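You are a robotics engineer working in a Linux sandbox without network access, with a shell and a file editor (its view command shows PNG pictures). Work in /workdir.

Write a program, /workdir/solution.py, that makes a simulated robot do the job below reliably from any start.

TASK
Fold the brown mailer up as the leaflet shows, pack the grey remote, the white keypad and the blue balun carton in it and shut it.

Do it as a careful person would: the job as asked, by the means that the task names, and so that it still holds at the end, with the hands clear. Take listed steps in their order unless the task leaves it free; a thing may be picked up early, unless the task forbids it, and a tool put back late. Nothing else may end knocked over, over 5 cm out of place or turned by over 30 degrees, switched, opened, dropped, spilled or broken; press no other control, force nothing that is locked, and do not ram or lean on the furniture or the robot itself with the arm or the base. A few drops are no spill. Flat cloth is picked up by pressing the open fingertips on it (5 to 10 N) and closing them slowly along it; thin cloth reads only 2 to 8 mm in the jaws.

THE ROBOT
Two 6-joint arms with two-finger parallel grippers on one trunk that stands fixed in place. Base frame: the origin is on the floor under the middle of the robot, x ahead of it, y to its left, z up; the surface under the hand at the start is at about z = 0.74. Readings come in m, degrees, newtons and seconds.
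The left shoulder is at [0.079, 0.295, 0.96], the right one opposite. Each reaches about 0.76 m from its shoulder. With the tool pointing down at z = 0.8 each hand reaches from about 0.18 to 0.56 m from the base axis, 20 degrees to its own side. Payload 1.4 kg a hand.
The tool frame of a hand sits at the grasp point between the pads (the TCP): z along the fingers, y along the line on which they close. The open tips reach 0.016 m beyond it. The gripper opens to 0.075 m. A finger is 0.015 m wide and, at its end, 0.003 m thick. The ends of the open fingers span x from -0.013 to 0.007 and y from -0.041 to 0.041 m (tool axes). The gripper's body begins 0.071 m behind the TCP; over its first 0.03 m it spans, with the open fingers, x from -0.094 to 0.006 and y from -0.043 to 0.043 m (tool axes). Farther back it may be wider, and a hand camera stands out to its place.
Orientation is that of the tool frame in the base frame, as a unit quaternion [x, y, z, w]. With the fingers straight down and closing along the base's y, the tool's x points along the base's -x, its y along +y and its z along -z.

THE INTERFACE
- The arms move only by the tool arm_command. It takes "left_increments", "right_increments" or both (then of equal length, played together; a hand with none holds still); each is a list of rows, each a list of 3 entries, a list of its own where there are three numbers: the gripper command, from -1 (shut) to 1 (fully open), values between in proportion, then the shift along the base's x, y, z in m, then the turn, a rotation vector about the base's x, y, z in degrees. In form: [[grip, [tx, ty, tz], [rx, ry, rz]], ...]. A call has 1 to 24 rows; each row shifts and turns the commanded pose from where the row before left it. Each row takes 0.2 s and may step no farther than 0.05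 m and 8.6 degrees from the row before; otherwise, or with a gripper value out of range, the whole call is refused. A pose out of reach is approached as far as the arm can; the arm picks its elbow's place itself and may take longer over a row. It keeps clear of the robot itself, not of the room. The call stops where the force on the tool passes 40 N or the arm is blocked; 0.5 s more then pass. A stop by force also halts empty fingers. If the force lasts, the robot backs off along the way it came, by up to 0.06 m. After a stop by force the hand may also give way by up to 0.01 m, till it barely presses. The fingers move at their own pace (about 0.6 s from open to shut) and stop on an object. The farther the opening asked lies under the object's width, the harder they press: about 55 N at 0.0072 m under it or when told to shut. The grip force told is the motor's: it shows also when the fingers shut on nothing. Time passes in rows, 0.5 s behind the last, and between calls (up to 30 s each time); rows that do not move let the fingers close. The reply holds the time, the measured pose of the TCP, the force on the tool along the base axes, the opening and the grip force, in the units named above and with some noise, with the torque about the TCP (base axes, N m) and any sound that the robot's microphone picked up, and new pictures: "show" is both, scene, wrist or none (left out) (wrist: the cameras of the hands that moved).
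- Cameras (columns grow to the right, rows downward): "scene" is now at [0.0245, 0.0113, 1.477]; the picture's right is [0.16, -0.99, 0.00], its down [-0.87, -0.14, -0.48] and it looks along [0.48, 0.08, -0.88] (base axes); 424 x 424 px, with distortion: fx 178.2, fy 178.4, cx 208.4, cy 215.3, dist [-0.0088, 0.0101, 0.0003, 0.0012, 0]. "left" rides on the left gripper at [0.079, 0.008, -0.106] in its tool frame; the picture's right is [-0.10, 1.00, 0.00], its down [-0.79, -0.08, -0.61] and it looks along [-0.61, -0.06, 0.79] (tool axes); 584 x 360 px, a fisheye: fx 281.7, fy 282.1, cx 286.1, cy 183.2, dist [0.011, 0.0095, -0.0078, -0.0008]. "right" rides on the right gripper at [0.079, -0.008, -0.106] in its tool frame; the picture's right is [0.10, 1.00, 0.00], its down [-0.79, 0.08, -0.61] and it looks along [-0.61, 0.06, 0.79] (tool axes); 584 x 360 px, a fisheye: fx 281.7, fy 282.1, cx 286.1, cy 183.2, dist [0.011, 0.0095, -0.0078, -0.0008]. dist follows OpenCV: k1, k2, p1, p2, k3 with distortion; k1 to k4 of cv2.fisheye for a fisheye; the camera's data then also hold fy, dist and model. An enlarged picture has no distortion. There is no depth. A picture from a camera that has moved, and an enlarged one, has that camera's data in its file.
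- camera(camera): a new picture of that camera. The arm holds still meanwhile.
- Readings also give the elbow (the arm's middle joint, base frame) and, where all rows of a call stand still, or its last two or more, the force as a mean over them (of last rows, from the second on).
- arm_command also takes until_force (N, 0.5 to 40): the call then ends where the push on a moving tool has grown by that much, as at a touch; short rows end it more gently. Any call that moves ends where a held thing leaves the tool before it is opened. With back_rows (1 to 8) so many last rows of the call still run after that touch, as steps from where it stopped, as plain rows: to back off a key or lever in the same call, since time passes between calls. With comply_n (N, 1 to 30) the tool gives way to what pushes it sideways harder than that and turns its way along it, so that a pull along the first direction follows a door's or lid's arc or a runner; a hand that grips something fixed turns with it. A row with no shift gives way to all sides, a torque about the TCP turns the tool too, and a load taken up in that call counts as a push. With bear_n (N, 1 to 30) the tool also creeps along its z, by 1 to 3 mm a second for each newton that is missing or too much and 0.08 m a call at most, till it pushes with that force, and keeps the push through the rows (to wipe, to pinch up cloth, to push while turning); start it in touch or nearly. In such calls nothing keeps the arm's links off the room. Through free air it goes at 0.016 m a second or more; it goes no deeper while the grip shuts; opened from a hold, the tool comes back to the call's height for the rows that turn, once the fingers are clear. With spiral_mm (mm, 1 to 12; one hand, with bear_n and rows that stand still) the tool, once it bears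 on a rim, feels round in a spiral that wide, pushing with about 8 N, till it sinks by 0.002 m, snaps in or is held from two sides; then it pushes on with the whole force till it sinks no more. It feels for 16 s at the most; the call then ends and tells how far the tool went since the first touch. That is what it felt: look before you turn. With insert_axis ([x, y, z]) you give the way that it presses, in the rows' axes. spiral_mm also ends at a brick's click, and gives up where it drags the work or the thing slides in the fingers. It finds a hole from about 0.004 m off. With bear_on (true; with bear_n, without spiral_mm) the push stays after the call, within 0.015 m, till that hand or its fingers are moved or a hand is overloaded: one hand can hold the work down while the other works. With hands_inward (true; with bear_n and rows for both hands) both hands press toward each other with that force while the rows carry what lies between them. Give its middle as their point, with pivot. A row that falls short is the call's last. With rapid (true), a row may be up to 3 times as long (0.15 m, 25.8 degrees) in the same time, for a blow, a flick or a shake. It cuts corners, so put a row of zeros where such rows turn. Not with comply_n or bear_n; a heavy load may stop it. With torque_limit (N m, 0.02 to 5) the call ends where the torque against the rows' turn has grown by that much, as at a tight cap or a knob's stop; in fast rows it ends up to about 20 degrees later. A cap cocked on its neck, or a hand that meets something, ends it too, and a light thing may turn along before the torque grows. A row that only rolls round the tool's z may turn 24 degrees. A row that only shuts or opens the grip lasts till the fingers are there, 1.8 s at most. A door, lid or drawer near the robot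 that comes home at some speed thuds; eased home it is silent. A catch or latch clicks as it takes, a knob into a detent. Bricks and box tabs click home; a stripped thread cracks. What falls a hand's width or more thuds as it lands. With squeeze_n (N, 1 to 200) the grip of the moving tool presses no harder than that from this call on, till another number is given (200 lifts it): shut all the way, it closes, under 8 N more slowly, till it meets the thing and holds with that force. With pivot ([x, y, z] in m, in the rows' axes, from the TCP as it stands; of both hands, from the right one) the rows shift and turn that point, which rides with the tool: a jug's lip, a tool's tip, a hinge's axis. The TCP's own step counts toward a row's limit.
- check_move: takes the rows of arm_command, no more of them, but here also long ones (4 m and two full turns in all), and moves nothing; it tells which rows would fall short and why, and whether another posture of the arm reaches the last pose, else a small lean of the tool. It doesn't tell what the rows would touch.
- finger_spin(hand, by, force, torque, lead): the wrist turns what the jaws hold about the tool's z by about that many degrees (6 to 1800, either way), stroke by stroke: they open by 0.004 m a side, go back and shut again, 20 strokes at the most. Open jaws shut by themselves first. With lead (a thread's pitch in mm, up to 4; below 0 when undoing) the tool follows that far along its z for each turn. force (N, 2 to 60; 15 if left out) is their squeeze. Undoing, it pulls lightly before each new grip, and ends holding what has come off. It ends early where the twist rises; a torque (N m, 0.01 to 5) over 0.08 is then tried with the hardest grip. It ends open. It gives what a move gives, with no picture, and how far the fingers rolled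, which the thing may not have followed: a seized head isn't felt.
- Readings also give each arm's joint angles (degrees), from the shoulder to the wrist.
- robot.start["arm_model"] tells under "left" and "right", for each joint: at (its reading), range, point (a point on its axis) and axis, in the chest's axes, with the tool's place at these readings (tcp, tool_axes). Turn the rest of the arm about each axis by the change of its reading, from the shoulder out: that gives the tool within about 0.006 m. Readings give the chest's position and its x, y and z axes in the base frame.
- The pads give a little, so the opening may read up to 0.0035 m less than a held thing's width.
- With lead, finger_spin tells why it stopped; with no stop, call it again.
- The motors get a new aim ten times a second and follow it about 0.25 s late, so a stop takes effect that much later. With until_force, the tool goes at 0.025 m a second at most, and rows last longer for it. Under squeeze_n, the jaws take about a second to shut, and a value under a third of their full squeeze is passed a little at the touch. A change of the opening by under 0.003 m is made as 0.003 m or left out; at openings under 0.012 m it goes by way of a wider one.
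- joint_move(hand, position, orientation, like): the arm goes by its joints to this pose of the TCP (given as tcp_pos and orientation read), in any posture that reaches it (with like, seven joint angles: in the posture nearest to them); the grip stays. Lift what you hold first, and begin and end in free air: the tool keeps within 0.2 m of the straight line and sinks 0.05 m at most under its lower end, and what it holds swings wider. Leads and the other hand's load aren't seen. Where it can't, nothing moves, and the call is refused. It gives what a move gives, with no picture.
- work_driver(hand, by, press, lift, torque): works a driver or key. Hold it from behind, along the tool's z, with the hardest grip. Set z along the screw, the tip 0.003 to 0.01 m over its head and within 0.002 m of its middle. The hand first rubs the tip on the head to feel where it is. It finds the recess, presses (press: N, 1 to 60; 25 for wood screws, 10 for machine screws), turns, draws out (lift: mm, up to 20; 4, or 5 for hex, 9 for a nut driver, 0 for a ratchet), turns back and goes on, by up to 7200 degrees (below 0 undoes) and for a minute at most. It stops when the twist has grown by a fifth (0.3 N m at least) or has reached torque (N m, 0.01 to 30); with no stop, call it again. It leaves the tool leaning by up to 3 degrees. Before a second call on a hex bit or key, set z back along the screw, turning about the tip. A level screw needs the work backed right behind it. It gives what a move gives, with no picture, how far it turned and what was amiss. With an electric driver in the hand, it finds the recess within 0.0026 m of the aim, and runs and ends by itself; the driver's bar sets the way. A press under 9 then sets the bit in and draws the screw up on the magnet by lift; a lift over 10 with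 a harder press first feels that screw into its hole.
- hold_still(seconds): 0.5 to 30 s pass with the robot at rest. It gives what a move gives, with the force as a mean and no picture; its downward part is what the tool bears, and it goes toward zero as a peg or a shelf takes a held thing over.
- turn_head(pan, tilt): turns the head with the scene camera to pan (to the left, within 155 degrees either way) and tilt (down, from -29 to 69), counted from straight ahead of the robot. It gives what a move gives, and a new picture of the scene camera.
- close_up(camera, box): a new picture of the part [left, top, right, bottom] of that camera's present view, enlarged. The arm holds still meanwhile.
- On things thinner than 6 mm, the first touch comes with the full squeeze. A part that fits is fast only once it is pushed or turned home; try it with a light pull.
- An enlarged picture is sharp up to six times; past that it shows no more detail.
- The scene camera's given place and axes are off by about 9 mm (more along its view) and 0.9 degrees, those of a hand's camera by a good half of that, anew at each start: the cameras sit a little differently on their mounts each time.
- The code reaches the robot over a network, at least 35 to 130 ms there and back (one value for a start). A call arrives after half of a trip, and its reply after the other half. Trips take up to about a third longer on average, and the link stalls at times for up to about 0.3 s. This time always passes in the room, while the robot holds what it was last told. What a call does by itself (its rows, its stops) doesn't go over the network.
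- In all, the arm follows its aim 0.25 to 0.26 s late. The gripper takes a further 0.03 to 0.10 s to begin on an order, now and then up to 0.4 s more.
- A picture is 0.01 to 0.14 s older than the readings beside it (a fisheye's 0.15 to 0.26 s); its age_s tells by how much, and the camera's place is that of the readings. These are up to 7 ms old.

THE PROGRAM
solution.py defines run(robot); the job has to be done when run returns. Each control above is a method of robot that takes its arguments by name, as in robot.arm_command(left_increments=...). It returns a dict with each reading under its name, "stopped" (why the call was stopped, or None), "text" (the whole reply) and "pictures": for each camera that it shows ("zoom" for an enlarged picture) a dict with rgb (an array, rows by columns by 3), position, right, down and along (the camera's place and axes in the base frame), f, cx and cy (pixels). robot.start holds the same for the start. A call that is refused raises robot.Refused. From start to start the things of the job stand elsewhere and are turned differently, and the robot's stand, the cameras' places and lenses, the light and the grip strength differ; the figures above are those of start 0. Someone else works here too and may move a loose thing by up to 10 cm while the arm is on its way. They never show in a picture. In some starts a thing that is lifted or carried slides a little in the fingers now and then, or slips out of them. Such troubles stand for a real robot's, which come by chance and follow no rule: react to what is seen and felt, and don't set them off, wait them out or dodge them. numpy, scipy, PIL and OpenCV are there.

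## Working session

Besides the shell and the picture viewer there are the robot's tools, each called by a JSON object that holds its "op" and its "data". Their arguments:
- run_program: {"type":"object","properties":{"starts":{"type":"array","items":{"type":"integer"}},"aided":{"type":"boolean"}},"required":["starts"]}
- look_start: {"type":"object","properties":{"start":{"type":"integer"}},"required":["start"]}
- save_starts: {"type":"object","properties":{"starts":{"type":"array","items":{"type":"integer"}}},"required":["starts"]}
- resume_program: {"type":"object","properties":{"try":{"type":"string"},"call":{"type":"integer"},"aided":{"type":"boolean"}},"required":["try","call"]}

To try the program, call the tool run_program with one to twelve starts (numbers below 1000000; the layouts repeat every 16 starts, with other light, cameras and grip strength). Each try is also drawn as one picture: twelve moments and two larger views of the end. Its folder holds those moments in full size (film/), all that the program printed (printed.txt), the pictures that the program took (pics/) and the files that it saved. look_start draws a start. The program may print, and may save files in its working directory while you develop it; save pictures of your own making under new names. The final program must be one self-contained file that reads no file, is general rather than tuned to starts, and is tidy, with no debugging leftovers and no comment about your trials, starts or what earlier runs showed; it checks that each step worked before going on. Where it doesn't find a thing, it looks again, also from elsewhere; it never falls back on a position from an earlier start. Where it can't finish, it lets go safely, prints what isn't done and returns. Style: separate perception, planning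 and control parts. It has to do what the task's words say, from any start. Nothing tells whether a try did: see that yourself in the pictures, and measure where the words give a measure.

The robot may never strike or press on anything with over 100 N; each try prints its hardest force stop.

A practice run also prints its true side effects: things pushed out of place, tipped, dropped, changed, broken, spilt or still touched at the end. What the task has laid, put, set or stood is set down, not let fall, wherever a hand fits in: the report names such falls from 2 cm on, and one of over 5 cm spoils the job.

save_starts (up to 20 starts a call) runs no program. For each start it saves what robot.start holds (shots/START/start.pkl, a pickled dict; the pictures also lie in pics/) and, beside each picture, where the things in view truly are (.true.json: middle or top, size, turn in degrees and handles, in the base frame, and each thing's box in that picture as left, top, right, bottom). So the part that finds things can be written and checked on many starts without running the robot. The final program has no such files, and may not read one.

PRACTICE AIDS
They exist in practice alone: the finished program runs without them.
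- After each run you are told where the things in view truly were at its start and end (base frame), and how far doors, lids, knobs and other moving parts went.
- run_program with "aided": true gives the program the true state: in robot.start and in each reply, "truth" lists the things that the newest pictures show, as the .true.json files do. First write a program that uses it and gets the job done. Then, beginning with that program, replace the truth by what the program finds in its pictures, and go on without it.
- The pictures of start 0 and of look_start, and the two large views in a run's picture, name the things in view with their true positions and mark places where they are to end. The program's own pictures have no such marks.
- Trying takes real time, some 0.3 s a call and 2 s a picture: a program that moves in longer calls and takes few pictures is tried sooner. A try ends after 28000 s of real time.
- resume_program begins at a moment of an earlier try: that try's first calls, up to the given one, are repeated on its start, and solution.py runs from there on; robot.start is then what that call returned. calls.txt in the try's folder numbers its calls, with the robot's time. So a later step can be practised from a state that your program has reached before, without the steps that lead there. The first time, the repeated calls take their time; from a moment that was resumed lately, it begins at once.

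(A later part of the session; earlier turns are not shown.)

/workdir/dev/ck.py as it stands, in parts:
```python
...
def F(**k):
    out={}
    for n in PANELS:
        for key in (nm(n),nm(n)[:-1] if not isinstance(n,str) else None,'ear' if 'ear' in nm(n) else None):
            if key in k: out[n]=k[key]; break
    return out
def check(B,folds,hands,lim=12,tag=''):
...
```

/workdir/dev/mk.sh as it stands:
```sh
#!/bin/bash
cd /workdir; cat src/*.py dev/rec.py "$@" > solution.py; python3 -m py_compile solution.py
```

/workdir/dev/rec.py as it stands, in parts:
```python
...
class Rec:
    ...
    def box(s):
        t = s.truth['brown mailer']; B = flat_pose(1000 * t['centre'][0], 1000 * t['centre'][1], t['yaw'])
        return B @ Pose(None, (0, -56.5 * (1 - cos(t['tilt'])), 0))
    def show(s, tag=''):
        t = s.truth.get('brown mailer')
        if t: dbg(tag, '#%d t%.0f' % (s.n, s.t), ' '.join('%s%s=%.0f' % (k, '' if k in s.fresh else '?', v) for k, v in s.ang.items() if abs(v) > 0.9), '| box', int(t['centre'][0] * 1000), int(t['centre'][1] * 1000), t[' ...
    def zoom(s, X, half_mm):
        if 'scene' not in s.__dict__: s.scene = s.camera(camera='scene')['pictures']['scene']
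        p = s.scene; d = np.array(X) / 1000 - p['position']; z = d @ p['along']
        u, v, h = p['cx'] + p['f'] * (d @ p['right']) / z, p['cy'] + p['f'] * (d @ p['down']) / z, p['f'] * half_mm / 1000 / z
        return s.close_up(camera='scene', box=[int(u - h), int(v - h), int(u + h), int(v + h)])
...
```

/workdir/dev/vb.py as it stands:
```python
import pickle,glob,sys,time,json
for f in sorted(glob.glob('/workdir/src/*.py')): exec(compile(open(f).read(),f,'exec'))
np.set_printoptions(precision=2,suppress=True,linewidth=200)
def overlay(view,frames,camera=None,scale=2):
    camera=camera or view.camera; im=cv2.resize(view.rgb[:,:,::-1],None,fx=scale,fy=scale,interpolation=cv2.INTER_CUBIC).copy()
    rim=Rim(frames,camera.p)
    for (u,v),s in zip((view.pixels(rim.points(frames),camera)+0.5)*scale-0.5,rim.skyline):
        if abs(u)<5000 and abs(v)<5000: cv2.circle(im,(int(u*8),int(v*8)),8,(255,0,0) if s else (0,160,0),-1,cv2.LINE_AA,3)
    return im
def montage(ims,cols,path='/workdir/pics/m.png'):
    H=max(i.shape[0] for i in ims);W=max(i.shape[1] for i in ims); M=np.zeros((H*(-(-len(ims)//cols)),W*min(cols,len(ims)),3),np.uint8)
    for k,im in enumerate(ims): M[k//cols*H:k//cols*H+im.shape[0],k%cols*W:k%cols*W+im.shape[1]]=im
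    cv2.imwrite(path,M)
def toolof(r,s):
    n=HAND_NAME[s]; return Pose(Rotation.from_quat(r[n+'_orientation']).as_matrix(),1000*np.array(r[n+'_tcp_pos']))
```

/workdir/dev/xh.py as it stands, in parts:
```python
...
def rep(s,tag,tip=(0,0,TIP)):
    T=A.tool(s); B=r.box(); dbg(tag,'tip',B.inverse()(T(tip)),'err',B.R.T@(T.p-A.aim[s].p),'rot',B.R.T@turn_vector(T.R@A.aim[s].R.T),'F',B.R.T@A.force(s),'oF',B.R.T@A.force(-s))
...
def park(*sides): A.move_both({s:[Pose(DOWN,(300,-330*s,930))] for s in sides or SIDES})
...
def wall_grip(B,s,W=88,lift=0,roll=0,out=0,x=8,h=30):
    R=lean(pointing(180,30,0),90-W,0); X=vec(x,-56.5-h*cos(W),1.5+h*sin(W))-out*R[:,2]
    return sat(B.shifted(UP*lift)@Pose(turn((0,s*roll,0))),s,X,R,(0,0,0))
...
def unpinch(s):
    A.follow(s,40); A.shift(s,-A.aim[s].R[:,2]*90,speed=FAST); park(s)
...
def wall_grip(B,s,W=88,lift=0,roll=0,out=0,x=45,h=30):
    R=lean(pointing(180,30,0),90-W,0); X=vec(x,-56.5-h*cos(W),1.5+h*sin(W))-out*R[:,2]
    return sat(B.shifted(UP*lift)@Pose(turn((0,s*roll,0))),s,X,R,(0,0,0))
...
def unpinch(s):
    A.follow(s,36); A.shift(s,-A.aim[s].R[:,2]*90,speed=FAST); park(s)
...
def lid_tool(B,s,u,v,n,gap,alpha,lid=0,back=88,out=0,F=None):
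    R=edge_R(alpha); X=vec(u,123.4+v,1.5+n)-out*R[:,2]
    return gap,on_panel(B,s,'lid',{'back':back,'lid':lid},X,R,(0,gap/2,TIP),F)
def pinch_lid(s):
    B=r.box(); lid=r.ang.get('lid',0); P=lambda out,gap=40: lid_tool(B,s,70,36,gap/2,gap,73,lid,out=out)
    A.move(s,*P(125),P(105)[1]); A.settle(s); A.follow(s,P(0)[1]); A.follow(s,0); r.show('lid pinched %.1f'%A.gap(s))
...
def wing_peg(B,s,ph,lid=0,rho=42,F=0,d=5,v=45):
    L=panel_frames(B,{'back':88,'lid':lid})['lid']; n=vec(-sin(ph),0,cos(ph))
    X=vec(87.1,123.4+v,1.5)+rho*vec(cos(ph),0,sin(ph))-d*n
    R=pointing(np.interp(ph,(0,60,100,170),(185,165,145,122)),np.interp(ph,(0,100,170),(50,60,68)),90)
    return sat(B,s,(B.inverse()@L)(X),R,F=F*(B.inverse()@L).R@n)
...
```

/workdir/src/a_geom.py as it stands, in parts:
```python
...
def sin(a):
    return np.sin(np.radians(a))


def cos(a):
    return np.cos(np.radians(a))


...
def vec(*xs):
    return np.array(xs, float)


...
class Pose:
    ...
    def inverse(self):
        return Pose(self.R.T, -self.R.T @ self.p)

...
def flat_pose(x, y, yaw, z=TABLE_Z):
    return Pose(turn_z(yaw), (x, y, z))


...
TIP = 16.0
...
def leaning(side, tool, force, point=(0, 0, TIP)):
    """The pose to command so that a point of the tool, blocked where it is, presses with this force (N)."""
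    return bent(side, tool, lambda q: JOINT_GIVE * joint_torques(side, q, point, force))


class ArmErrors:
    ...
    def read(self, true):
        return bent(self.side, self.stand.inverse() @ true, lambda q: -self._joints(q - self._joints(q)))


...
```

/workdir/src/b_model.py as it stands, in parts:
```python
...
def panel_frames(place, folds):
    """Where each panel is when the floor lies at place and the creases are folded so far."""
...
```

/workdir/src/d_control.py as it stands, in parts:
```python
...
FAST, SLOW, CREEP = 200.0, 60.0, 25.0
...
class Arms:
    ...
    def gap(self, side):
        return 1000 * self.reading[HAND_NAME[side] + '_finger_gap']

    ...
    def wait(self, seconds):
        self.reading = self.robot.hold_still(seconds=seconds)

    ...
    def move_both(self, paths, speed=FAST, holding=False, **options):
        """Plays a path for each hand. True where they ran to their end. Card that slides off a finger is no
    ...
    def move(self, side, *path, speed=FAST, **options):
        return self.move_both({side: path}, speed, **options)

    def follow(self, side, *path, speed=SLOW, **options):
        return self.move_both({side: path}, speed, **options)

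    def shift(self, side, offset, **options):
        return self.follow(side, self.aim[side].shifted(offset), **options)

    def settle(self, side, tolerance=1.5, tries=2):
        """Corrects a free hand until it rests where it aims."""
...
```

```bash
cd /workdir; cat dev/rec.py dev/cal8.py dev/ck.py dev/t9.py; grep -n '^def \|^[A-Z]* *=' dev/xh.py
```

```text
import pickle as _pickle
np.set_printoptions(precision=1, suppress=True, linewidth=200)
_LOG = open('log.txt', 'w')
def dbg(*a):
    _LOG.write(' '.join(('%.1f' % x) if isinstance(x, float) else str(x) for x in a) + '\n'); _LOG.flush()
_NAMES = {'front wall': 'front', 'back wall': 'back', 'lid': 'lid', 'tuck flap': 'tuck'}
for _s, _k in (('right', 'R'), ('left', 'L')):
    _NAMES.update({_s + ' front ear': 'fear' + _k, _s + ' back ear': 'bear' + _k, _s + ' outer wall': 'outer' + _k, _s + ' wall top': 'top' + _k, _s + ' inner wall': 'inner' + _k, _s + ' lid wing': 'wing' + _k})
class Rec:
    """dev wrapper: keeps truth, logs stops and saves a record of calls"""
    def __init__(s, robot):
        s._r = robot; s.Refused = robot.Refused; s.truth = {}; s.ang = {}; s.calls = []; s.n = 0; s.t = 0; s.fresh = set()
        s.start = dict(robot.start); s._take('start', {}, robot.start)
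        s.start.update(s.hold_still(seconds=0.5))
    def _take(s, name, kw, r):
        s.t = r.get('time_s', s.t)
        if r.get('truth'): s.fresh = set()
        for t in r.get('truth', []) or []:
            n = t['name'].replace('brown mailer ', ''); s.truth[n] = t
            if 'now' in t: s.ang[_NAMES.get(n, n)] = t['now']; s.fresh.add(_NAMES.get(n, n))
        if r.get('stopped') and 'until_force' not in kw: dbg('  STOP', s.n, r['stopped'][:90])
        for k, v in r.items():
            if k not in ('text', 'stopped') and (isinstance(v, str) or 'sound' in k) and 'times' not in k and 'stopped in' not in k and 'so far' not in k and k not in ('taken', 'stops so far') and s.__dict__.setdefault('notes', []).append(k) is None and (s.notes.count(k) < 4 or k == 'heard'): dbg('  NOTE', s.n, k, ':', str(v)[:150])
        s.calls.append(dict(n=s.n, name=name, kw=kw, ang=dict(s.ang), fresh=set(s.fresh), box=s.truth.get('brown mailer'),
                            r={k: v for k, v in r.items() if k not in ('pictures', 'text', 'truth', 'arm_model')}, pics=list(r.get('pictures', {}) or {}),
                            items={k: v for k, v in s.truth.items() if k in ('grey remote', 'white keypad', 'blue balun carton')}))
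    def __getattr__(s, name):
        f = getattr(s._r, name)
        def call(**kw):
            r = f(**kw); s.n += 1; s._take(name, kw, r); return r
        return call
    def save(s): _pickle.dump(s.calls, open('rec.pkl', 'wb'))
    def box(s):
        t = s.truth['brown mailer']; B = flat_pose(1000 * t['centre'][0], 1000 * t['centre'][1], t['yaw'])
        return B @ Pose(None, (0, -56.5 * (1 - cos(t['tilt'])), 0))
    def show(s, tag=''):
        t = s.truth.get('brown mailer')
        if t: dbg(tag, '#%d t%.0f' % (s.n, s.t), ' '.join('%s%s=%.0f' % (k, '' if k in s.fresh else '?', v) for k, v in s.ang.items() if abs(v) > 0.9), '| box', int(t['centre'][0] * 1000), int(t['centre'][1] * 1000), t['yaw'], ('tilt %s' % t['tilt']) if t['tilt'] else '')
    def zoom(s, X, half_mm):
        if 'scene' not in s.__dict__: s.scene = s.camera(camera='scene')['pictures']['scene']
        p = s.scene; d = np.array(X) / 1000 - p['position']; z = d @ p['along']
        u, v, h = p['cx'] + p['f'] * (d @ p['right']) / z, p['cy'] + p['f'] * (d @ p['down']) / z, p['f'] * half_mm / 1000 / z
        return s.close_up(camera='scene', box=[int(u - h), int(v - h), int(u + h), int(v + h)])
def side_angles(s, tag=''):
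    k='RL'[s<0]; dbg(tag,'#%d'%r.n,'outer',r.ang['outer'+k],'top',r.ang['top'+k],'inner',r.ang['inner'+k],'sum',r.ang['outer'+k]+r.ang['top'+k]+r.ang['inner'+k],'gap',A.gap(s),'F',r.box().R.T@A.force(s),A.reading.get('heard',''))
CAL8=({1:ArmErrors(1,np.array([1.435, 0.918, -0.67, -3.678, -0.187, -2.243]),Pose(turn([0.0911, -1.058, -1.1105]),[6.811, 0.718, -1.459])),-1:ArmErrors(-1,np.array([-1.003, 1.203, -0.395, 0.976, 1.706, -1.074]),Pose(turn([-0.0694, -1.2747, -1.1734]),[16.434, -4.305, -1.92]))},{1:Pose(turn([-30.5705, -27.4637, 80.5622]),[83.496, -2.89, -115.94]),-1:Pose(turn([-28.1935, -32.0867, 91.7032]),[81.374, 7.501, -113.348])},Pose(turn([0.7556, 0.1667, 0.1017]),[6.548, 4.562, -4.432]))
"""clearance check on true poses with the src model"""
exec(open('/workdir/dev/vb.py').read())
from scipy.spatial import cKDTree
np.set_printoptions(precision=0,suppress=True,linewidth=200)
def grip_pts(gap):
    P=[];L=[]
    for z in np.r_[16:-73:-4]:
        xl=np.interp(-z,[-16,40,57,72],[-6,-55,-95,-95]); th=np.interp(-z,[-16,0,20,40,60,72],[2,5,10,17,24.5,27])
        for x in np.linspace(xl,6,max(3,int((6-xl)/5))):
            for s in (-1,1):
                for y in (0,th*np.interp(x,(-95,-20,6),(0.4,1,1))): P.append((x,s*(gap/2+y),z)); L.append('tip' if z>-6 else 'finger')
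    for x in np.linspace(-95,6,15):
        for y in np.linspace(-43,43,13):
            for z in (-72,-87): P.append((x,y,z)); L.append('rail')
    for a in range(0,360,20):
        for z in range(-90,-150,-10): P.append((-45+30*cos(a),30*sin(a),z)); L.append('motor')
    for x in range(-15,75,8):
        for y in (-8,8):
            for z in (-118,-132): P.append((x,y,z)); L.append('camarm')
    for x in (68,82,98):
        for y in (-20,0,20):
            for z in (-100,-120,-135): P.append((x,y,z)); L.append('cam')
    return np.array(P,float),np.array(L)
SPH=Rotation.random(120,random_state=0).apply([0,0,1])
def arm_pts(s,T,gap):
    q=joints_for(s,T); ch=arm_shape(s,q)[1]; P,L=grip_pts(gap); P=T(P)
    across=vec(-sin(s*q[0]),cos(s*q[0]),0); x0=np.cross(across,unit(ch[3]-ch[2]))
    link=unit(ch[3]-ch[2]); aa=np.arange(30)*12.; ring=np.outer(cos(aa),across)*32+np.outer(sin(aa),link)*32
    ex=[ch[3]+42*SPH,np.vstack([ch[3]-d*x0+ring for d in (30,45,60,77)]),ch[2]+45*SPH]+[ch[2]+(ch[1]-ch[2])*t+40*SPH for t in np.linspace(0.15,1,7)]
    return q,np.vstack([P]+ex),np.r_[L,['wrist']*360,['fore']*840]
_C={}
for n,(_,_,_,pts) in PANELS.items():
    lo,hi=pts.min(0),pts.max(0)
    g=np.array([(x,y) for x in np.arange(lo[0],hi[0],4) for y in np.arange(lo[1],hi[1],4) if cv2.pointPolygonTest(pts.astype(np.float32),(float(x),float(y)),False)>=0])
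    g=np.vstack([g]+[np.linspace(a,b,int(norm(b-a)/3)+2) for a,b in zip(pts,np.roll(pts,-1,0))]); _C[n]=np.c_[g,np.full(len(g),1.5)]
def nm(n): return n if isinstance(n,str) else n[0].replace(' ','')+'RL'[n[1]<0]
def F(**k):
    out={}
    for n in PANELS:
        for key in (nm(n),nm(n)[:-1] if not isinstance(n,str) else None,'ear' if 'ear' in nm(n) else None):
            if key in k: out[n]=k[key]; break
    return out
def check(B,folds,hands,lim=12,tag=''):
    PP={n:f(_C[n]) for n,f in panel_frames(B,folds).items()}; cl={}; txt=str(tag)
    for s,(gap,T) in hands.items():
        q,P,L=arm_pts(s,T,gap); cl[s]=(P,L)
        txt+=' | %s q%s'%('RL'[s<0],np.round(q).astype(int))+(' LIMIT' if joint_margin(s,T)<4 else '')
        if body_clearance(s,T)<25: txt+=' BODY:%.0f'%body_clearance(s,T)
        for part in dict.fromkeys(L):
            Q=P[L==part]; K=cKDTree(Q); zz=Q[:,2].min()-TABLE_Z
            if zz<lim and part!='tip' and (part!='finger' or zz<4): txt+=f' {part}/table:{zz:.0f}'
            for n,X in PP.items():
                d=K.query(X,distance_upper_bound=30)[0].min()-1.5
                if d<(lim if part not in('tip','finger') else 5): txt+=f' {part}/{nm(n)}:{d:.0f}'
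    if len(cl)==2:
        d,i=cKDTree(cl[-1][0]).query(cl[1][0]); k=d.argmin()
        txt+=f" | arms {d[k]:.0f} ({cl[-1][1][i[k]]},{cl[1][1][k]})"
    print(txt)

def check_path(B,folds,s,gap,poses,other=None,step=25,lim=12):
    for k,(a,b) in enumerate(zip(poses,poses[1:])):
        n=int(max(norm(b.p-a.p)/step,norm(turn_vector(b.R@a.R.T))/15))+1
        for t in np.arange(1,n+1)/n:
            T=Pose(turn(t*turn_vector(b.R@a.R.T))@a.R,a.p+t*(b.p-a.p))
            check(B,folds,{s:(gap,T),**({-s:other} if other else {})},lim,'%d:%.2f'%(k,t))
exec(open('/workdir/dev/ck.py').read()); exec(open('/workdir/dev/xh.py').read())
base=dict(front=88,back=88,ear=90,outer=90,top=88,inner=92)
s=1; B=flat_pose(410,-10,-90); H=lid_tool(B,-1,70,36,1.5,3,73)
check(B,F(**base),{s:lid_tool(B,s,25,152,-14,50,40,out=60),-s:H})
for th,rho in ((5,43),(50,43),(100,43),(138,55)):
    v,n=109.4+rho*cos(th)+2*sin(th),rho*sin(th)-2*cos(th)
    check(B,F(**base,tuck=th),{s:lid_tool(B,s,25,v,n,max(n+4,30) if th>60 else 50,50),-s:H},tag=th)
for ph in (0,60,100,140,170):
    check(B,F(**base,tuck=108,wingR=ph),{s:(0,wing_peg(B,s,ph)),-s:(2,wall_grip(B,-s))},tag=ph)
check(B,F(**base,tuck=108),{s:(0,wing_peg(B,s,-15,rho=90).shifted(UP*40))},tag=ph)
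1:def at(B,X,R,tip=(0,0,TIP)): return B@Pose(R,np.array(X,float)-R@np.array(tip,float))
2:def rep(s,tag,tip=(0,0,TIP)):
4:def run(robot):
9:DOWN=pointing(0,0,0)
10:def park(*sides): A.move_both({s:[Pose(DOWN,(300,-330*s,930))] for s in sides or SIDES})
11:def hold(s,X,R=None,gap=40,F=22,over=110):
15:def release(s,up=100): A.shift(s,UP*up,speed=FAST)
16:def drag(goal,F=4):
30:def lift_edge(s,X,az,roll,r0,tilt=8,F=8,gap=75,angles=(10,),over=60,verbose=False):
45:def lift_ear(s,e,to=50):
53:def sled(s,e,y,az,tilt=66,x1=78,to=50,gap=75):
64:def lean(R,ax,ay): return turn((0,ay,0))@turn((ax,0,0))@R
65:def fold_front(to,start=15,x=72):
77:def peel(s,X,d,R,r0,F,angles,gap=75,over=60,speed=60):
91:def front_pose(B,th,r0=47,F=0,dz=0,x=72):
95:def fold_front2(to=148):
107:def blend(R0,R1,t): return turn(np.clip(t,0,1)*turn_vector(R1@R0.T))@R0
108:def front_pose(B,th,r0=47,F=0,dz=0,x=72):
113:def fold_front2(to=148):
124:def drag(goal,F=4):
139:def back_pose(B,th,F=0,r0=132,x=-112,more=0):
143:def fold_back():
156:def hold(s,X,R=None,gap=0,F=22,over=110):
162:def jaws(z,y):
164:def lid_pose(B,th,F=0,r0=122,x=-68,gap=60,low=0):
168:def back_pose(B,th,F=0,r0=118,x=-72,more=0):
172:def fold_back():
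186:def mir(s,R): return np.diag([s,1,1])@R@np.diag([1,s,1])
187:def sat(B,s,X,R,tip=(0,0,TIP),F=None):
190:def carry_box(goal):
195:def hold_base(s): hold(s,(50*s,-14),mir(-s,lean(pointing(90,0,0),20,-10)),F=24,over=110)
196:def ear_pose(B,s,e,ph,W=84,rho=36,F=0,d=6):
201:def fold_ear(s,e,to=148):
209:def side_R(lean_in,toward=18): return lean(pointing(90,0,0),toward,lean_in)
210:def raise_side(s):
225:def run(robot):
230:def item_pose(n): t=r.truth[n]; return flat_pose(1000*t['centre'][0],1000*t['centre'][1],t['yaw'])
231:def move_item(s,n,to):
235:def wall_grip(B,s,W=88,lift=0,roll=0,out=0,x=8,h=30):
238:def pinch_wall(s):
241:def unpinch(s):
243:def ear_pose(B,s,e,ph,W=84,rho=36,F=0,d=6):
249:def fold_ear(s,e,to=148):
258:def run(robot):
264:def tipped(B,s,a,x=-98): return B@Pose(None,(s*x,0,0))@Pose(turn((0,-s*a,0)))@Pose(None,(-s*x,0,0))
265:def side_pose(B,s,X,t,gap=0,F=None,y=-12): return sat(B,s,(X[0],y,X[1]),side_R(t,20),(0,-gap/2,TIP),F)
266:def raise_side(s):
277:def roll_pose(B,s,U,L,F=None):
280:def roll_side(s):
288:def wall_grip(B,s,W=88,lift=0,roll=0,out=0,x=45,h=30):
291:def roll_side(s):
302:def back_pose(B,s,th,F=0,r0=118,x=72,more=0):
305:def right_back(s,to=95):
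310:def behind_pose(B,s,th,F=0,r0=125,x=80,d=6):
312:def right_back(s,to=97):
317:def behind_pose(B,s,th,F=0,r0=135,x=122,d=6):
319:def right_back(s,to=97):
324:def roll_side(s):
333:def press_top(s,y,F=20):
337:def pinch_wall(s):
340:def unpinch(s):
342:def ear_pose(B,s,e,ph,W=86,rho=36,F=0,d=6):
348:def fold_ear(s,e,to=148):
356:def raise_side(s):
366:def roll_side(s):
373:def press_top(s,y=-15,F=26):
377:def on_panel(B,s,name,folds,X,R,tip=(0,0,TIP),F=None):
379:def in_plane(alpha): return pointing(270-alpha,90,0)@turn_z(0)
380:def edge_R(alpha):
382:def wing_pose(B,s,u,n,gap,lid=0,back=88,v=50,alpha=70):
384:def tuck_pose(B,s,lid,tuck,x=25,rho=22,alpha=40,out=0,back=88):
386:def press_top(s,F=26,x=92):
390:def pack(s,n,level):
395:def press_top(s,F=26):
403:def pack_pose(B,s,z,x=0,y=6): return sat(B,s,(x,y,z),lean(pointing(180,0,0),10,0),(0,0,0))
404:def pack(s,n,level):
409:def roll_side(s):
423:def jaw_pose(B,s,U,t,gap,toward,F=None):
426:ROLL=[((150,100),45,69,20),((105,110),45,69,20),((75,104),45,69,20),((53,84),45,65,20),((50,66),26,55,25),((54,46),12,46,30),((62,26),-4,41,35),((70,21),-12,39,38),((76,21),-10,32,40),((81,21),-7,25,40),((86,21),-4,17,40),((89,21),0,12,40)]
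427:def roll_side(s):
438:def wall_grip(B,s,W=88,lift=0,roll=0,out=0,x=45,h=36):
441:def tuck_pose(B,s,lid,tuck,x=72,rho=38,alpha=80,out=0,back=88,flip=0):
443:def lid_tool(B,s,u,v,n,gap,alpha,lid=0,back=88,out=0,F=None):
446:def pinch_lid(s):
449:TUCK=[(150,-14,50),(148,0,50),(138,30,50),(112,42,46),(88,34,37),(74,18,21),(72,8,12)]
450:WING=[(125,-12,50),(114,24,50),(87,38,44),(68,33,37),(56,20,23),(54,10,13)]
451:def fold_tuck(s,dwell=15):
457:def fold_wing(s,dwell=3,release=True):
463:def free_wing(s):
466:def fold_tuck(s,dwell=15,f=7):
476:def wing_peg(B,s,ph,lid=0,rho=42,F=0,d=5,v=45):
481:def fold_wing(s,dwell=3):
488:def wall_grip(B,s,W=88,lift=0,roll=0,out=0,x=35,h=36):
491:def pinch_wall(s):
494:def unpinch(s):
```

```bash
cd /workdir; sed -n '1,15p;64p;77,90p;107,138p;156,189p;225,234p;257,265p;317,323p;342,365p;377,381p;403,408p;423,495p' dev/xh.py
```

```text
def at(B,X,R,tip=(0,0,TIP)): return B@Pose(R,np.array(X,float)-R@np.array(tip,float))
def rep(s,tag,tip=(0,0,TIP)):
    T=A.tool(s); B=r.box(); dbg(tag,'tip',B.inverse()(T(tip)),'err',B.R.T@(T.p-A.aim[s].p),'rot',B.R.T@turn_vector(T.R@A.aim[s].R.T),'F',B.R.T@A.force(s),'oF',B.R.T@A.force(-s))
def run(robot):
    global r,A
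    r=Rec(robot); A=Arms(r)
    try: body()
    finally: r.save()
DOWN=pointing(0,0,0)
def park(*sides): A.move_both({s:[Pose(DOWN,(300,-330*s,930))] for s in sides or SIDES})
def hold(s,X,R=None,gap=40,F=22,over=110):
    B=r.box(); R=pointing(90,0,0) if R is None else R
    A.move(s,gap,at(B,(X[0],X[1],over),R),at(B,(X[0],X[1],25),R)); A.settle(s,3,tries=1)
    A.touch(s,45); A.bear(s,F); rep(s,'hold')
def release(s,up=100): A.shift(s,UP*up,speed=FAST)
def lean(R,ax,ay): return turn((0,ay,0))@turn((ax,0,0))@R
def peel(s,X,d,R,r0,F,angles,gap=75,over=60,speed=60):
    B=r.box(); d=vec(*d,0); tip=(0,np.sign(R[:,1]@d)*-gap/2,TIP); X=vec(*X,0)
    L=lambda: B.inverse()(A.tool(s)(tip))
    A.move(s,gap,at(B,X-11*d+UP*over,R,tip)); A.move(s,at(B,X-11*d+UP*14,R,tip))
    A.touch(s,32,force=9); t0=L(); T=Pose(B.R@R,A.tool(s)(tip)-B.R@R@tip)
    A.follow(s,leaning(s,T,-4*UP,tip),leaning(s,T.shifted(B.R@d*18),B.R@(3*d-4*UP),tip),speed=25); t1=L()
    T=Pose(B.R@R,A.tool(s)(tip)-B.R@R@tip); T.p[2]=min(T.p[2],(B(t0)-B.R@R@tip)[2])
    path=[leaning(s,T,B.R@(F*d-4*UP),tip)]*2
    for a in angles:
        radial=d*cos(a)-UP*sin(a); X=r0*(d-radial)
        path.append(leaning(s,T.shifted(B.R@X),B.R@(F*radial+1.0*UP),tip))
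    A.follow(s,*path,speed=speed); sink=(L()-t1-X)@radial
    dbg('peel F',F,t0,t1,L(),'sink',sink); r.show()
    return sink<=10
def blend(R0,R1,t): return turn(np.clip(t,0,1)*turn_vector(R1@R0.T))@R0
def front_pose(B,th,r0=47,F=0,dz=0,x=72):
    s=1; gap=np.interp(th,(60,148),(55,35)); tip=(0,gap/2,TIP)
    R=blend(pointing(105,50,-90),lean(pointing(90,0,-90),np.interp(th,(70,148),(20,0)),20),(th-10)/60)
    T=at(B,(x,-56.5-r0*cos(th)-2*sin(th),1.5+r0*sin(th)-2*cos(th)+dz),R,tip)
    return gap,leaning(s,T,B.R@vec(0,sin(th),cos(th))*F,tip)
def fold_front2(to=148):
    B=r.box(); s=1; P=lambda *a: front_pose(B,*a)
    g,T=P(0,32,0,14,62); back=B.R@vec(cos(105),sin(105),0)*-38
    A.move(s,g,T.shifted(back+UP*50),T.shifted(back)); A.move(s,T,speed=SLOW); A.touch(s,30,9); rep(s,'under',(0,g/2,TIP)); r.show()
    release(-1,60); hold(-1,(-45,18),lean(pointing(70,0,0),0,-15),gap=0,F=28,over=60); r.show()
    B=r.box()
    for th,r0 in ((10,33),(25,38),(45,44),(70,47),(90,47),(110,47),(130,47),(to,47)):
        A.follow(s,*P(th,r0,5),speed=50); rep(s,th,(0,A.opening[s]/2,TIP)); r.show()
    for k in range(2): A.wait(5); r.show()
    r.zoom(B((0,-30,30)),160)
    A.follow(s,P(to-25)[1],P(to-50)[1],P(to-75)[1],P(to-78,85)[1],P(to-78,85,0,50)[1],speed=100); r.show('out'); A.wait(10); r.show()
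def drag(goal,F=4):
    for k in range(8):
        B=r.box(); c=B((0,20,0)); d=goal((0,20,0))-c; a=wrap(goal.yaw-B.yaw)
        if norm(d)<9 and abs(a)<3: break
        f=min(1,50/max(abs(a),1)); a*=f; d=d*f
        P=lambda s,t,z: Pose(DOWN,c+d*t+turn_z(a*(t-0.5))@vec(0,-s*85,0)+UP*z)
        A.move_both({s:[0,P(s,0,70),P(s,0,36)] for s in SIDES})
        for s in SIDES: A.touch(s,40)
        A.move_both({s:[A.aim[s]]*2 for s in SIDES},bear_n=F)
        z={s:A.aim[s].p[2]-TABLE_Z for s in SIDES}; off={s:A.tool(s).p-P(s,0,z[s]).p for s in SIDES}
        A.move_both({s:[P(s,t,z[s]) for t in (0.33,0.67,1)] for s in SIDES},speed=80,bear_n=F)
        for j in range(2):
            e={s:(P(s,1,0).p+off[s]-A.tool(s).p)*vec(1,1,0) for s in SIDES}; dbg('  lag',e[1],e[-1])
            A.move_both({s:[A.aim[s].shifted(e[s])] for s in SIDES},speed=80,bear_n=F)
        A.move_both({s:[A.aim[s].shifted(UP*5+(A.tool(s).p-A.aim[s].p)*vec(0.7,0.7,0)),A.tool(s).shifted(UP*50)] for s in SIDES},speed=FAST); r.show('drag %s %.0f'%(d,a))
def hold(s,X,R=None,gap=0,F=22,over=110):
    B=r.box(); R=pointing(90,0,0) if R is None else R
    A.move(s,gap,at(B,(X[0],X[1],over),R),at(B,(X[0],X[1],25),R)); A.settle(s,3,tries=1)
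    A.touch(s,45,9); T=A.tool(s); T=Pose(B.R@R,T((0,0,TIP))-B.R@R@(0,0,TIP))
    A.follow(s,leaning(s,T,-UP*F*0.5),leaning(s,T,-UP*F),speed=30); rep(s,'lean')
    A.follow(s,*[A.aim[s]]*2,bear_n=(F-3)*-R[2,2],bear_on=True); rep(s,'hold'); r.show()
def jaws(z,y):
    z=unit(z); y=unit(y-z*(y@z)); return np.column_stack([np.cross(y,z),y,z])
def lid_pose(B,th,F=0,r0=122,x=-68,gap=60,low=0):
    n=vec(0,-sin(th),cos(th)); z=pointing(np.interp(th,(16,60,100),(12,-5,-12)),60,0)[:,2]; R=jaws(z,-n)
    d=max(2,-(z@n)/z[0]*(87+x))+low; tip=(0,gap/2,TIP)
    return leaning(-1,at(B,vec(x,56.5+r0*cos(th),r0*sin(th))-n*d,R,tip),B.R@n*F,tip)
def back_pose(B,th,F=0,r0=118,x=-72,more=0):
    az,tilt,d=[np.interp(th,(55,75,100,145),v) for v in ((-22,-28,-25,-20),(58,55,50,45),(8,5,5,5))]; d+=more
    T=at(B,(x,56.5+r0*cos(th)+d*sin(th),r0*sin(th)-d*cos(th)),pointing(az,tilt,-90))
    return leaning(-1,T,B.R@vec(0,-sin(th),cos(th))*F)
def fold_back():
    s=-1; release(-1,80); park(-1)
    hold(1,(30,-8),lean(pointing(180,0,0),10,8),gap=0,F=24,over=110); B=r.box(); P=lambda *a,**k: lid_pose(B,*a,**k)
    A.move(s,60,P(16,x=-165,low=18).shifted(UP*80),P(16,x=-165,low=18)); A.move(s,P(16,x=-110,low=18),P(16,1),speed=SLOW); r.show('under')
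    for th in (30,45,60,75,90,100):
        A.follow(s,P(th,2.5),speed=80); rep(s,th); r.show()
    A.wait(6); r.zoom(B((0,30,60)),200)
    A.follow(s,P(80),P(60),P(50),P(50,x=-180),speed=100); r.show('back off')
    release(1,110); hold(1,(185,0),lean(pointing(90,0,0),18,20),gap=0,F=24,over=110); B=r.box(); P=lambda *a,**k: back_pose(B,*a,**k)
    A.move(s,0,P(50,x=-180,more=10),P(50,more=10))
    for th in (60,75,90,105,120,135,145):
        A.follow(s,P(th,2.5),speed=80); rep(s,th); r.show()
    A.wait(10); r.show(); r.zoom(B((0,0,60)),200)
    A.follow(s,P(125),P(105),P(85),P(75),P(75,x=-190),speed=100); r.show('out'); A.wait(5); r.show()
def mir(s,R): return np.diag([s,1,1])@R@np.diag([1,s,1])
def sat(B,s,X,R,tip=(0,0,TIP),F=None):
    tip=vec(*tip)*(1,s,1); T=at(B,vec(*X)*(s,1,1),mir(s,R),tip)
    return T if F is None else leaning(s,T,B.R@(vec(*F)*(s,1,1)),tip)
def run(robot):
    global r,A
    r=Rec(robot); A=Arms(r); A.errors=CAL8[0]; A.aim={s:A.tool(s) for s in SIDES}
    try: body()
    finally: r.save()
def item_pose(n): t=r.truth[n]; return flat_pose(1000*t['centre'][0],1000*t['centre'][1],t['yaw'])
def move_item(s,n,to):
    I=item_pose(n); R=max((I.R@pointing(a,0,0) for a in (90,-90)),key=lambda R:joint_margin(s,Pose(R,I((0,0,20)))))
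    A.move(s,75,Pose(R,I((0,0,90)))); A.move(s,Pose(R,I((0,0,45)))); A.move(s,Pose(R,I((0,0,21))),speed=SLOW); A.follow(s,0,squeeze_n=25); dbg('grip',A.gap(s))
    A.move(s,Pose(R,I((0,0,50))),Pose(R,(*to,790))); A.move(s,Pose(R,(*to,762)),speed=SLOW); A.follow(s,75,squeeze_n=200); A.shift(s,UP*90,speed=FAST)

def run(robot):
    global r,A
    r=Rec(robot); A=Arms(r); A.errors=CAL8[0]
    for s in SIDES: A._take_stock(s)
    try: body()
    finally: r.save()
def tipped(B,s,a,x=-98): return B@Pose(None,(s*x,0,0))@Pose(turn((0,-s*a,0)))@Pose(None,(-s*x,0,0))
def side_pose(B,s,X,t,gap=0,F=None,y=-12): return sat(B,s,(X[0],y,X[1]),side_R(t,20),(0,-gap/2,TIP),F)
def behind_pose(B,s,th,F=0,r0=135,x=122,d=6):
    return sat(B,s,(x,56.5+r0*cos(th)+d*sin(th),r0*sin(th)-d*cos(th)),pointing(170,45,0),F=vec(0,-sin(th),cos(th))*F)
def right_back(s,to=97):
    B=r.box(); P=lambda *a,**k: behind_pose(B,s,*a,**k)
    A.move(s,0,P(70,x=210,d=20).shifted(UP*30),P(70,x=170,d=20),P(70,d=20))
    A.follow(s,P(80,1),P(to,1)); r.show('pushed'); A.wait(5); r.show()
    A.follow(s,P(72,d=15),P(72,x=170,d=15),P(72,x=220,d=15).shifted(UP*30),speed=100); r.show('free')
def ear_pose(B,s,e,ph,W=86,rho=36,F=0,d=6):
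    if e<0: W=88
    up=vec(0,e*cos(W),sin(W)); inn=vec(0,-e*sin(W),cos(W)); ex=vec(1,0,0); n=inn*cos(ph)-ex*sin(ph)
    X=vec(94.8,e*56.5,1.5)+(20 if e>0 else 28)*up+rho*(ex*cos(ph)+inn*sin(ph))-d*n
    R=pointing(np.interp(ph,(0,60,100,148),(190,160,132,120)),np.interp(ph,(0,148),(50,40)),90) if e>0 else lean(pointing(15,0,0),np.interp(ph,(0,90,148),(20,5,-8)),20)
    return sat(B,s,X,R,F=F*n)
def fold_ear(s,e,to=148):
    B=r.box(); P=lambda *a,**k: ear_pose(B,s,e,*a,**k)
    if e>0: A.move(s,0,P(-15,rho=85).shifted(UP*70),P(-15,rho=85)); A.settle(s); A.move(s,P(-10,d=12))
    else: A.move(s,0,P(-10,d=12).shifted(UP*70)); A.settle(s); A.move(s,P(-10,d=12))
    for ph in (60,120,to):
        A.follow(s,*[P(ph-k,F=2.5) for k in ((45,30,15,0) if ph<130 else (15,0))],speed=80); r.show(ph)
    rep(s,'end'); A.wait(10); r.show()
    A.follow(s,P(120),P(95),P(75),P(60),P(60,rho=80),P(60,rho=80).shifted(UP*60),speed=100); r.show('out')
def raise_side(s):
    h=-s; B=r.box(); H=A.aim[h]
    A.move_both({h:[tipped(B,s,7)@B.inverse()@H],s:[0,side_pose(B,s,(265,90),50)]}); r.show('tipped')
    A.move(s,side_pose(B,s,(262,14),50)); A.settle(s); rep(s,'ready')
    A.follow(s,side_pose(B,s,(255,6),50),side_pose(B,s,(190,6),50)); r.show('under')
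    A.move_both({h:[H],s:[side_pose(B,s,(155,6),50)]},speed=SLOW); r.show('down'); rep(s,'')
    P=lambda th,F=3: side_pose(B,s,(98.3+52*cos(th)+4*sin(th),1.5+52*sin(th)-3*cos(th)),50,F=F*vec(-sin(th),0,cos(th)))
    for th in (30,60,92): A.follow(s,P(th-15),P(th)); r.show(th); rep(s,'')
    A.wait(5); r.show()
    A.follow(s,P(70,0),P(50,0),side_pose(B,s,(200,45),45),side_pose(B,s,(270,35),45),speed=100); r.show('back')
def on_panel(B,s,name,folds,X,R,tip=(0,0,TIP),F=None):
    return sat(panel_frames(B,folds)[name],s,X,R,tip,F)
def in_plane(alpha): return pointing(270-alpha,90,0)@turn_z(0)
def edge_R(alpha):
    z=vec(-sin(alpha),-cos(alpha),0); x=vec(cos(alpha),-sin(alpha),0); return np.column_stack([x,np.cross(z,x),z])
def pack_pose(B,s,z,x=0,y=6): return sat(B,s,(x,y,z),lean(pointing(180,0,0),10,0),(0,0,0))
def pack(s,n,level):
    I=item_pose(n); R=max((I.R@pointing(a,0,0) for a in (90,-90)),key=lambda R:joint_margin(s,Pose(R,I((0,0,20))))+body_clearance(s,Pose(R,I((0,0,20))))*0.2)
    A.move(s,66,Pose(R,I((0,0,130))),Pose(R,I((0,0,50)))); A.settle(s); A.follow(s,Pose(R,I((0,0,20)))); A.follow(s,0,squeeze_n=25); g=A.gap(s); dbg('grip',g)
    B=r.box(); P=lambda *a: pack_pose(B,s,*a)
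    A.move(s,Pose(R,I((0,0,60))),P(110,250,-20),P(105,0,-5),holding=True); A.settle(s); A.follow(s,P(80),P(27+16*level),holding=True); rep(s,'set'); A.follow(s,g+7,squeeze_n=200); A.move(s,P(80),P(105,0,-10),P(120,250,-30)); park(s); r.show('packed'); dbg(r.truth[n]['centre'],r.truth[n]['yaw'])
def jaw_pose(B,s,U,t,gap,toward,F=None):
    y=np.interp(toward,(20,40,50),(-12,20,32))
    return gap,sat(B,s,(U[0],y,U[1]),side_R(t,toward),(0,gap/2,TIP),F)
ROLL=[((150,100),45,69,20),((105,110),45,69,20),((75,104),45,69,20),((53,84),45,65,20),((50,66),26,55,25),((54,46),12,46,30),((62,26),-4,41,35),((70,21),-12,39,38),((76,21),-10,32,40),((81,21),-7,25,40),((86,21),-4,17,40),((89,21),0,12,40)]
def roll_side(s):
    B=r.box(); P=lambda *a,**k: jaw_pose(B,s,*a,**k)
    A.move(s,*P((235,80),45,69,20)); A.settle(s)
    for a in ROLL:
        A.follow(s,*P(*a,F=(-2,0,0) if a[0][0]<60 else None),speed=50); side_angles(s,a)
    A.follow(s,0); A.wait(1); side_angles(s,'squeezed'); tip=(0,8*s,TIP); rep(s,'',tip)
    A.follow(s,*P((90,22),0,16,44,F=(5,0,0))); side_angles(s,'16'); rep(s,'',tip)
    for z,f in ((16,0),(13,5),(13,12),(13,18)):
        A.follow(s,P((90,z),0,16,46,F=(5,0,-f))[1],speed=15); side_angles(s,z); rep(s,'',tip)
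    A.wait(2); side_angles(s)
    A.follow(s,*P((85,30),0,24,46)); A.shift(s,-A.aim[s].R[:,2]*75); side_angles(s,'out')
def wall_grip(B,s,W=88,lift=0,roll=0,out=0,x=45,h=36):
    R=lean(pointing(180,42,0),90-W,0); X=vec(x,-56.5-h*cos(W),1.5+h*sin(W))-out*R[:,2]
    return sat(B.shifted(UP*lift)@Pose(turn((0,s*roll,0))),s,X,R,(0,0,0))
def tuck_pose(B,s,lid,tuck,x=72,rho=38,alpha=80,out=0,back=88,flip=0):
    R=edge_R(alpha)@turn_z(flip); return on_panel(B,s,'tuck',{'back':back,'lid':lid,'tuck':tuck},vec(x,232.8+rho,1.5)-out*R[:,2],R,(0,0,0))
def lid_tool(B,s,u,v,n,gap,alpha,lid=0,back=88,out=0,F=None):
    R=edge_R(alpha); X=vec(u,123.4+v,1.5+n)-out*R[:,2]
    return gap,on_panel(B,s,'lid',{'back':back,'lid':lid},X,R,(0,gap/2,TIP),F)
def pinch_lid(s):
    B=r.box(); lid=r.ang.get('lid',0); P=lambda out,gap=40: lid_tool(B,s,70,36,gap/2,gap,73,lid,out=out)
    A.move(s,*P(125),P(105)[1]); A.settle(s); A.follow(s,P(0)[1]); A.follow(s,0); r.show('lid pinched %.1f'%A.gap(s))
TUCK=[(150,-14,50),(148,0,50),(138,30,50),(112,42,46),(88,34,37),(74,18,21),(72,8,12)]
WING=[(125,-12,50),(114,24,50),(87,38,44),(68,33,37),(56,20,23),(54,10,13)]
def fold_tuck(s,dwell=15):
    B=r.box(); lid=r.ang.get('lid',0); P=lambda v,n,gap,out=0: lid_tool(B,s,32,v,n,gap,55,lid,out=out)
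    A.move(s,*P(*TUCK[0],out=100)); A.settle(s)
    for a in TUCK: A.follow(s,*P(*a)); r.show(a)
    A.follow(s,0); r.show('squeezed %.1f'%A.gap(s)); r.zoom(B((0,56,120)),200); A.wait(dwell); r.show()
    A.follow(s,*P(80,25,28),*P(105,40,46),*P(130,40,46),P(130,40,46,out=100)[1]); r.show('out')
def fold_wing(s,dwell=3,release=True):
    B=r.box(); lid=r.ang.get('lid',0); P=lambda u,n,gap,v=42: lid_tool(B,s,u,v,n,gap,72,lid)
    A.move(s,*P(185,-12,50,70),P(175,-12,50)[1]); A.settle(s)
    for a in WING: A.follow(s,*P(*a)); r.show(a)
    A.follow(s,0); r.show('squeezed %.1f'%A.gap(s)); A.wait(dwell); r.show()
    if release: free_wing(s)
def free_wing(s):
    B=r.box(); lid=r.ang.get('lid',0); P=lambda u,n,gap,v=42: lid_tool(B,s,u,v,n,gap,72,lid)
    A.follow(s,*P(58,24,28),*P(85,36,44),P(150,36,44,70)[1]); r.show('out')
def fold_tuck(s,dwell=15,f=7):
    B=r.box(); lid=r.ang.get('lid',0); L=panel_frames(B,{'back':88,'lid':lid})['lid']; H=A.aim[-s]
    P=lambda v,n,gap,out=0,F=None,al=50: lid_tool(B,s,25,v,n,gap,al,lid,out=out,F=F)
    A.move(s,*P(152,-14,50,out=60,al=40)); A.settle(s); A.follow(s,*P(152,-12,50))
    for th,rho in ((5,43),(25,43),(50,43),(75,43),(100,43),(120,45),(138,55)):
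        v,n=109.4+rho*cos(th)+2*sin(th),rho*sin(th)-2*cos(th); F=f*vec(0,-sin(th),cos(th))
        g,T=P(v,n,max(n+4,30) if th>60 else 50,F=F)
        A.move_both({s:[g,T],-s:[leaning(-s,H,-L.R[:,2]*f*max(cos(th),0),H.inverse()(T((0,0,TIP))))]},speed=SLOW); r.show(th); rep(s,'',(0,s*g/2,TIP))
    A.follow(s,*P(66,20,22)); r.show(); A.follow(s,*P(66,3,0)); r.show('squeezed %.1f'%A.gap(s)); A.wait(dwell); r.show()
    A.follow(s,*P(70,32,36),*P(105,44,50),*P(135,44,50),P(135,44,50,out=80,al=40)[1]); r.show('out')
def wing_peg(B,s,ph,lid=0,rho=42,F=0,d=5,v=45):
    L=panel_frames(B,{'back':88,'lid':lid})['lid']; n=vec(-sin(ph),0,cos(ph))
    X=vec(87.1,123.4+v,1.5)+rho*vec(cos(ph),0,sin(ph))-d*n
    R=pointing(np.interp(ph,(0,60,100,170),(185,165,145,122)),np.interp(ph,(0,100,170),(50,60,68)),90)
    return sat(B,s,(B.inverse()@L)(X),R,F=F*(B.inverse()@L).R@n)
def fold_wing(s,dwell=3):
    B=r.box(); P=lambda *a,**k: wing_peg(B,s,*a,**k)
    A.move(s,0,P(-15,rho=90).shifted(UP*40),P(-15,rho=85)); A.settle(s); A.move(s,P(-10,d=12))
    for ph in (60,120,150,180):
        A.follow(s,*[P(ph-k,F=2.5) for k in ((45,30,15,0) if ph<130 else (15,0))],speed=80); r.show(ph)
    rep(s,'end'); A.wait(dwell); r.show()
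    A.follow(s,P(150),P(120),P(95),P(75),P(60),P(60,rho=85),speed=100); r.show('out')
def wall_grip(B,s,W=88,lift=0,roll=0,out=0,x=35,h=36):
    R=lean(pointing(180,38,0),90-W,0); X=vec(x,-56.5-h*cos(W),1.5+h*sin(W))+out*UP
    return sat(B.shifted(UP*lift)@Pose(turn((0,s*roll,0))),s,X,R,(0,0,0))
def pinch_wall(s):
    B=r.box(); W=r.ang.get('front',80)
    A.move(s,36,wall_grip(B,s,W,out=90,x=120),wall_grip(B,s,W,out=70)); A.settle(s); A.follow(s,wall_grip(B,s,W)); A.follow(s,0); A.follow(s,wall_grip(B,s,89)); r.show('pinched %.1f'%A.gap(s))
def unpinch(s):
    A.follow(s,36); A.shift(s,UP*75,speed=100); park(s)
```

View /workdir/start0/pics/000_scene.png

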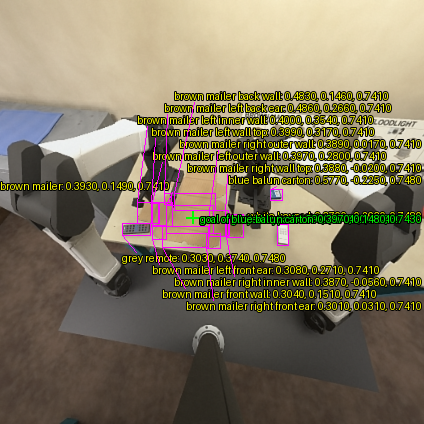

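```bash
cd /workdir; cat > dev/t9.py <<'E'
exec(open('/workdir/dev/ck.py').read()); exec(open('/workdir/dev/xh.py').read())
base=dict(front=88,back=88,ear=90,outer=90,top=88,inner=92)
s=1; B=flat_pose(385,-10,-90); H=lid_tool(B,-1,70,36,1.5,3,73)
check(B,F(**base),{-s:(2,wall_grip(B,-s,x=45))})
check(B,F(**base),{s:lid_tool(B,s,25,152,-14,50,50,out=60),-s:H})
check(B,F(**base),{s:lid_tool(B,s,25,152,-14,50,60,out=80),-s:H})
for th,rho in ((5,43),(50,43),(100,43),(138,55)):
    v,n=109.4+rho*cos(th)+2*sin(th),rho*sin(th)-2*cos(th)
    check(B,F(**base,tuck=th),{s:lid_tool(B,s,25,v,n,max(n+4,30) if th>60 else 50,50),-s:H},tag=th)
for ph in (0,60,100,140,170):
    check(B,F(**base,tuck=108,wingR=ph),{s:(0,wing_peg(B,s,ph)),-s:(2,wall_grip(B,-s))},tag=ph)
check(B,F(**base,tuck=108),{s:(0,wing_peg(B,s,-15,rho=90))},tag=ph)
E
python3 dev/t9.py
```

```text
 | L q[ 37  26 129  -1  62 -47] tip/front:-0 finger/front:-0
 | R q[ 14  38  54  74  41 -69] | L q[ 11  36 111   2  20 -55] tip/lid:0 tip/wingL:0 finger/lid:0 finger/wingL:0 rail/wingL:2 | arms 186 (finger,tip)
 | R q[  8  35  63  70  31 -74] | L q[ 11  36 111   2  20 -55] tip/lid:0 tip/wingL:0 finger/lid:0 finger/wingL:0 rail/wingL:2 | arms 209 (finger,tip)
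5 | R q[ 20  34  70  56  43 -60] tip/tuck:-1 finger/tuck:2 | L q[ 11  36 111   2  20 -55] tip/lid:0 tip/wingL:0 finger/lid:0 finger/wingL:0 rail/wingL:2 | arms 133 (finger,tip)
50 | R q[ 22  27  84  47  44 -58] tip/tuck:-0 finger/tuck:5 | L q[ 11  36 111   2  20 -55] tip/lid:0 tip/wingL:0 finger/lid:0 finger/wingL:0 rail/wingL:2 | arms 130 (finger,tip)
100 | R q[ 22  25  94  38  44 -57] tip/lid:3 tip/tuck:0 | L q[ 11  36 111   2  20 -55] tip/lid:0 tip/wingL:0 finger/lid:0 finger/wingL:0 rail/wingL:2 | arms 111 (tip,tip)
138 | R q[ 22  28  98  31  44 -57] tip/lid:3 tip/tuck:-1 finger/lid:3 finger/tuck:3 | L q[ 11  36 111   2  20 -55] tip/lid:0 tip/wingL:0 finger/lid:0 finger/wingL:0 rail/wingL:2 | arms 95 (tip,tip)
0 | R q[ 3 48 78 57 40 -3] tip/wingR:-1 finger/wingR:-0 | L q[ 38  27 127  -1  62 -45] tip/front:-0 finger/front:-0 | arms 159 (rail,tip)
60 | R q[  3  27 120   8  38  31] tip/wingR:0 | L q[ 38  27 127  -1  62 -45] tip/front:-0 finger/front:-0 | arms 127 (rail,tip)
100 | R q[ 10  19 144 -34  52  63] tip/wingR:0 | L q[ 38  27 127  -1  62 -45] tip/front:-0 finger/front:-0 | arms 98 (rail,tip)
140 | R q[ 19  23 150 -56  69  80] tip/wingR:3 | L q[ 38  27 127  -1  62 -45] tip/front:-0 finger/front:-0 | arms 62 (rail,cam)
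170 | R q[ 25  28 151 -66  83  87] tip/wingR:1 finger/tuck:5 | L q[ 38  27 127  -1  62 -45] tip/front:-0 finger/front:-0 | arms 26 (rail,cam)
170 | R q[ -2  55  64  69  41 -11]
```

```bash
cd /workdir; cat >> dev/xh.py <<'E'
def fold_tuck(s,dwell=15,f=7):
    B=r.box(); lid=r.ang.get('lid',0); L=panel_frames(B,{'back':88,'lid':lid})['lid']; H=A.aim[-s]
    P=lambda v,n,gap,out=0,F=None,al=50: lid_tool(B,s,25,v,n,gap,al,lid,out=out,F=F)
    A.move(s,*P(152,-14,50,out=90,al=60)); A.settle(s); A.follow(s,*P(152,-12,50))
    for th,rho in ((5,43),(25,43),(50,43),(75,43),(100,43),(120,45),(138,55)):
        v,n=109.4+rho*cos(th)+2*sin(th),rho*sin(th)-2*cos(th); F=f*vec(0,-sin(th),cos(th))
        g,T=P(v,n,max(n+4,30) if th>60 else 50,F=F)
        A.move_both({s:[g,T],-s:[leaning(-s,H,-L.R[:,2]*f*max(cos(th),0),H.inverse()(T((0,0,TIP))))]},speed=SLOW); r.show(th); rep(s,'',(0,s*g/2,TIP))
    A.follow(s,*P(66,20,22)); r.show(); A.follow(s,*P(66,3,0)); r.show('squeezed %.1f'%A.gap(s)); r.zoom(B((0,56,120)),200); A.wait(dwell); r.show()
    A.follow(s,*P(70,32,36),*P(105,44,50),*P(135,44,50),P(135,44,50,out=90,al=60)[1]); r.show('out')
def fold_wing(s,dwell=3):
    B=r.box(); P=lambda *a,**k: wing_peg(B,s,*a,**k)
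    A.move(s,0,P(20,rho=130),P(-15,rho=90)); A.settle(s); A.move(s,P(-10,d=12))
    for ph in (60,120,150,170):
        A.follow(s,*[P(ph-k,F=2.5) for k in ((45,30,15,0) if ph<130 else (15,0))],speed=80); r.show(ph)
    rep(s,'end'); A.wait(dwell); r.show()
    A.follow(s,P(150),P(120),P(95),P(75),P(60),P(60,rho=85),speed=100); r.show('out')
E
cat > dev/x5.py <<'E'
def body():
    A.opening[-1]=0; park(1); r.show('start'); H=A.aim[-1]; A.follow(-1,flat_pose(385,-10,-90)@r.box().inverse()@H); unpinch(-1); r.show('free')
    pinch_lid(-1); fold_tuck(1)
    A.follow(-1,40); A.shift(-1,-A.aim[-1].R[:,2]*105); park(); r.show('tuck done'); r.zoom(r.box()((0,56,100)),200)
E
dev/mk.sh dev/cal8.py dev/xh.py dev/x5.py
```

```text
(no output)
```

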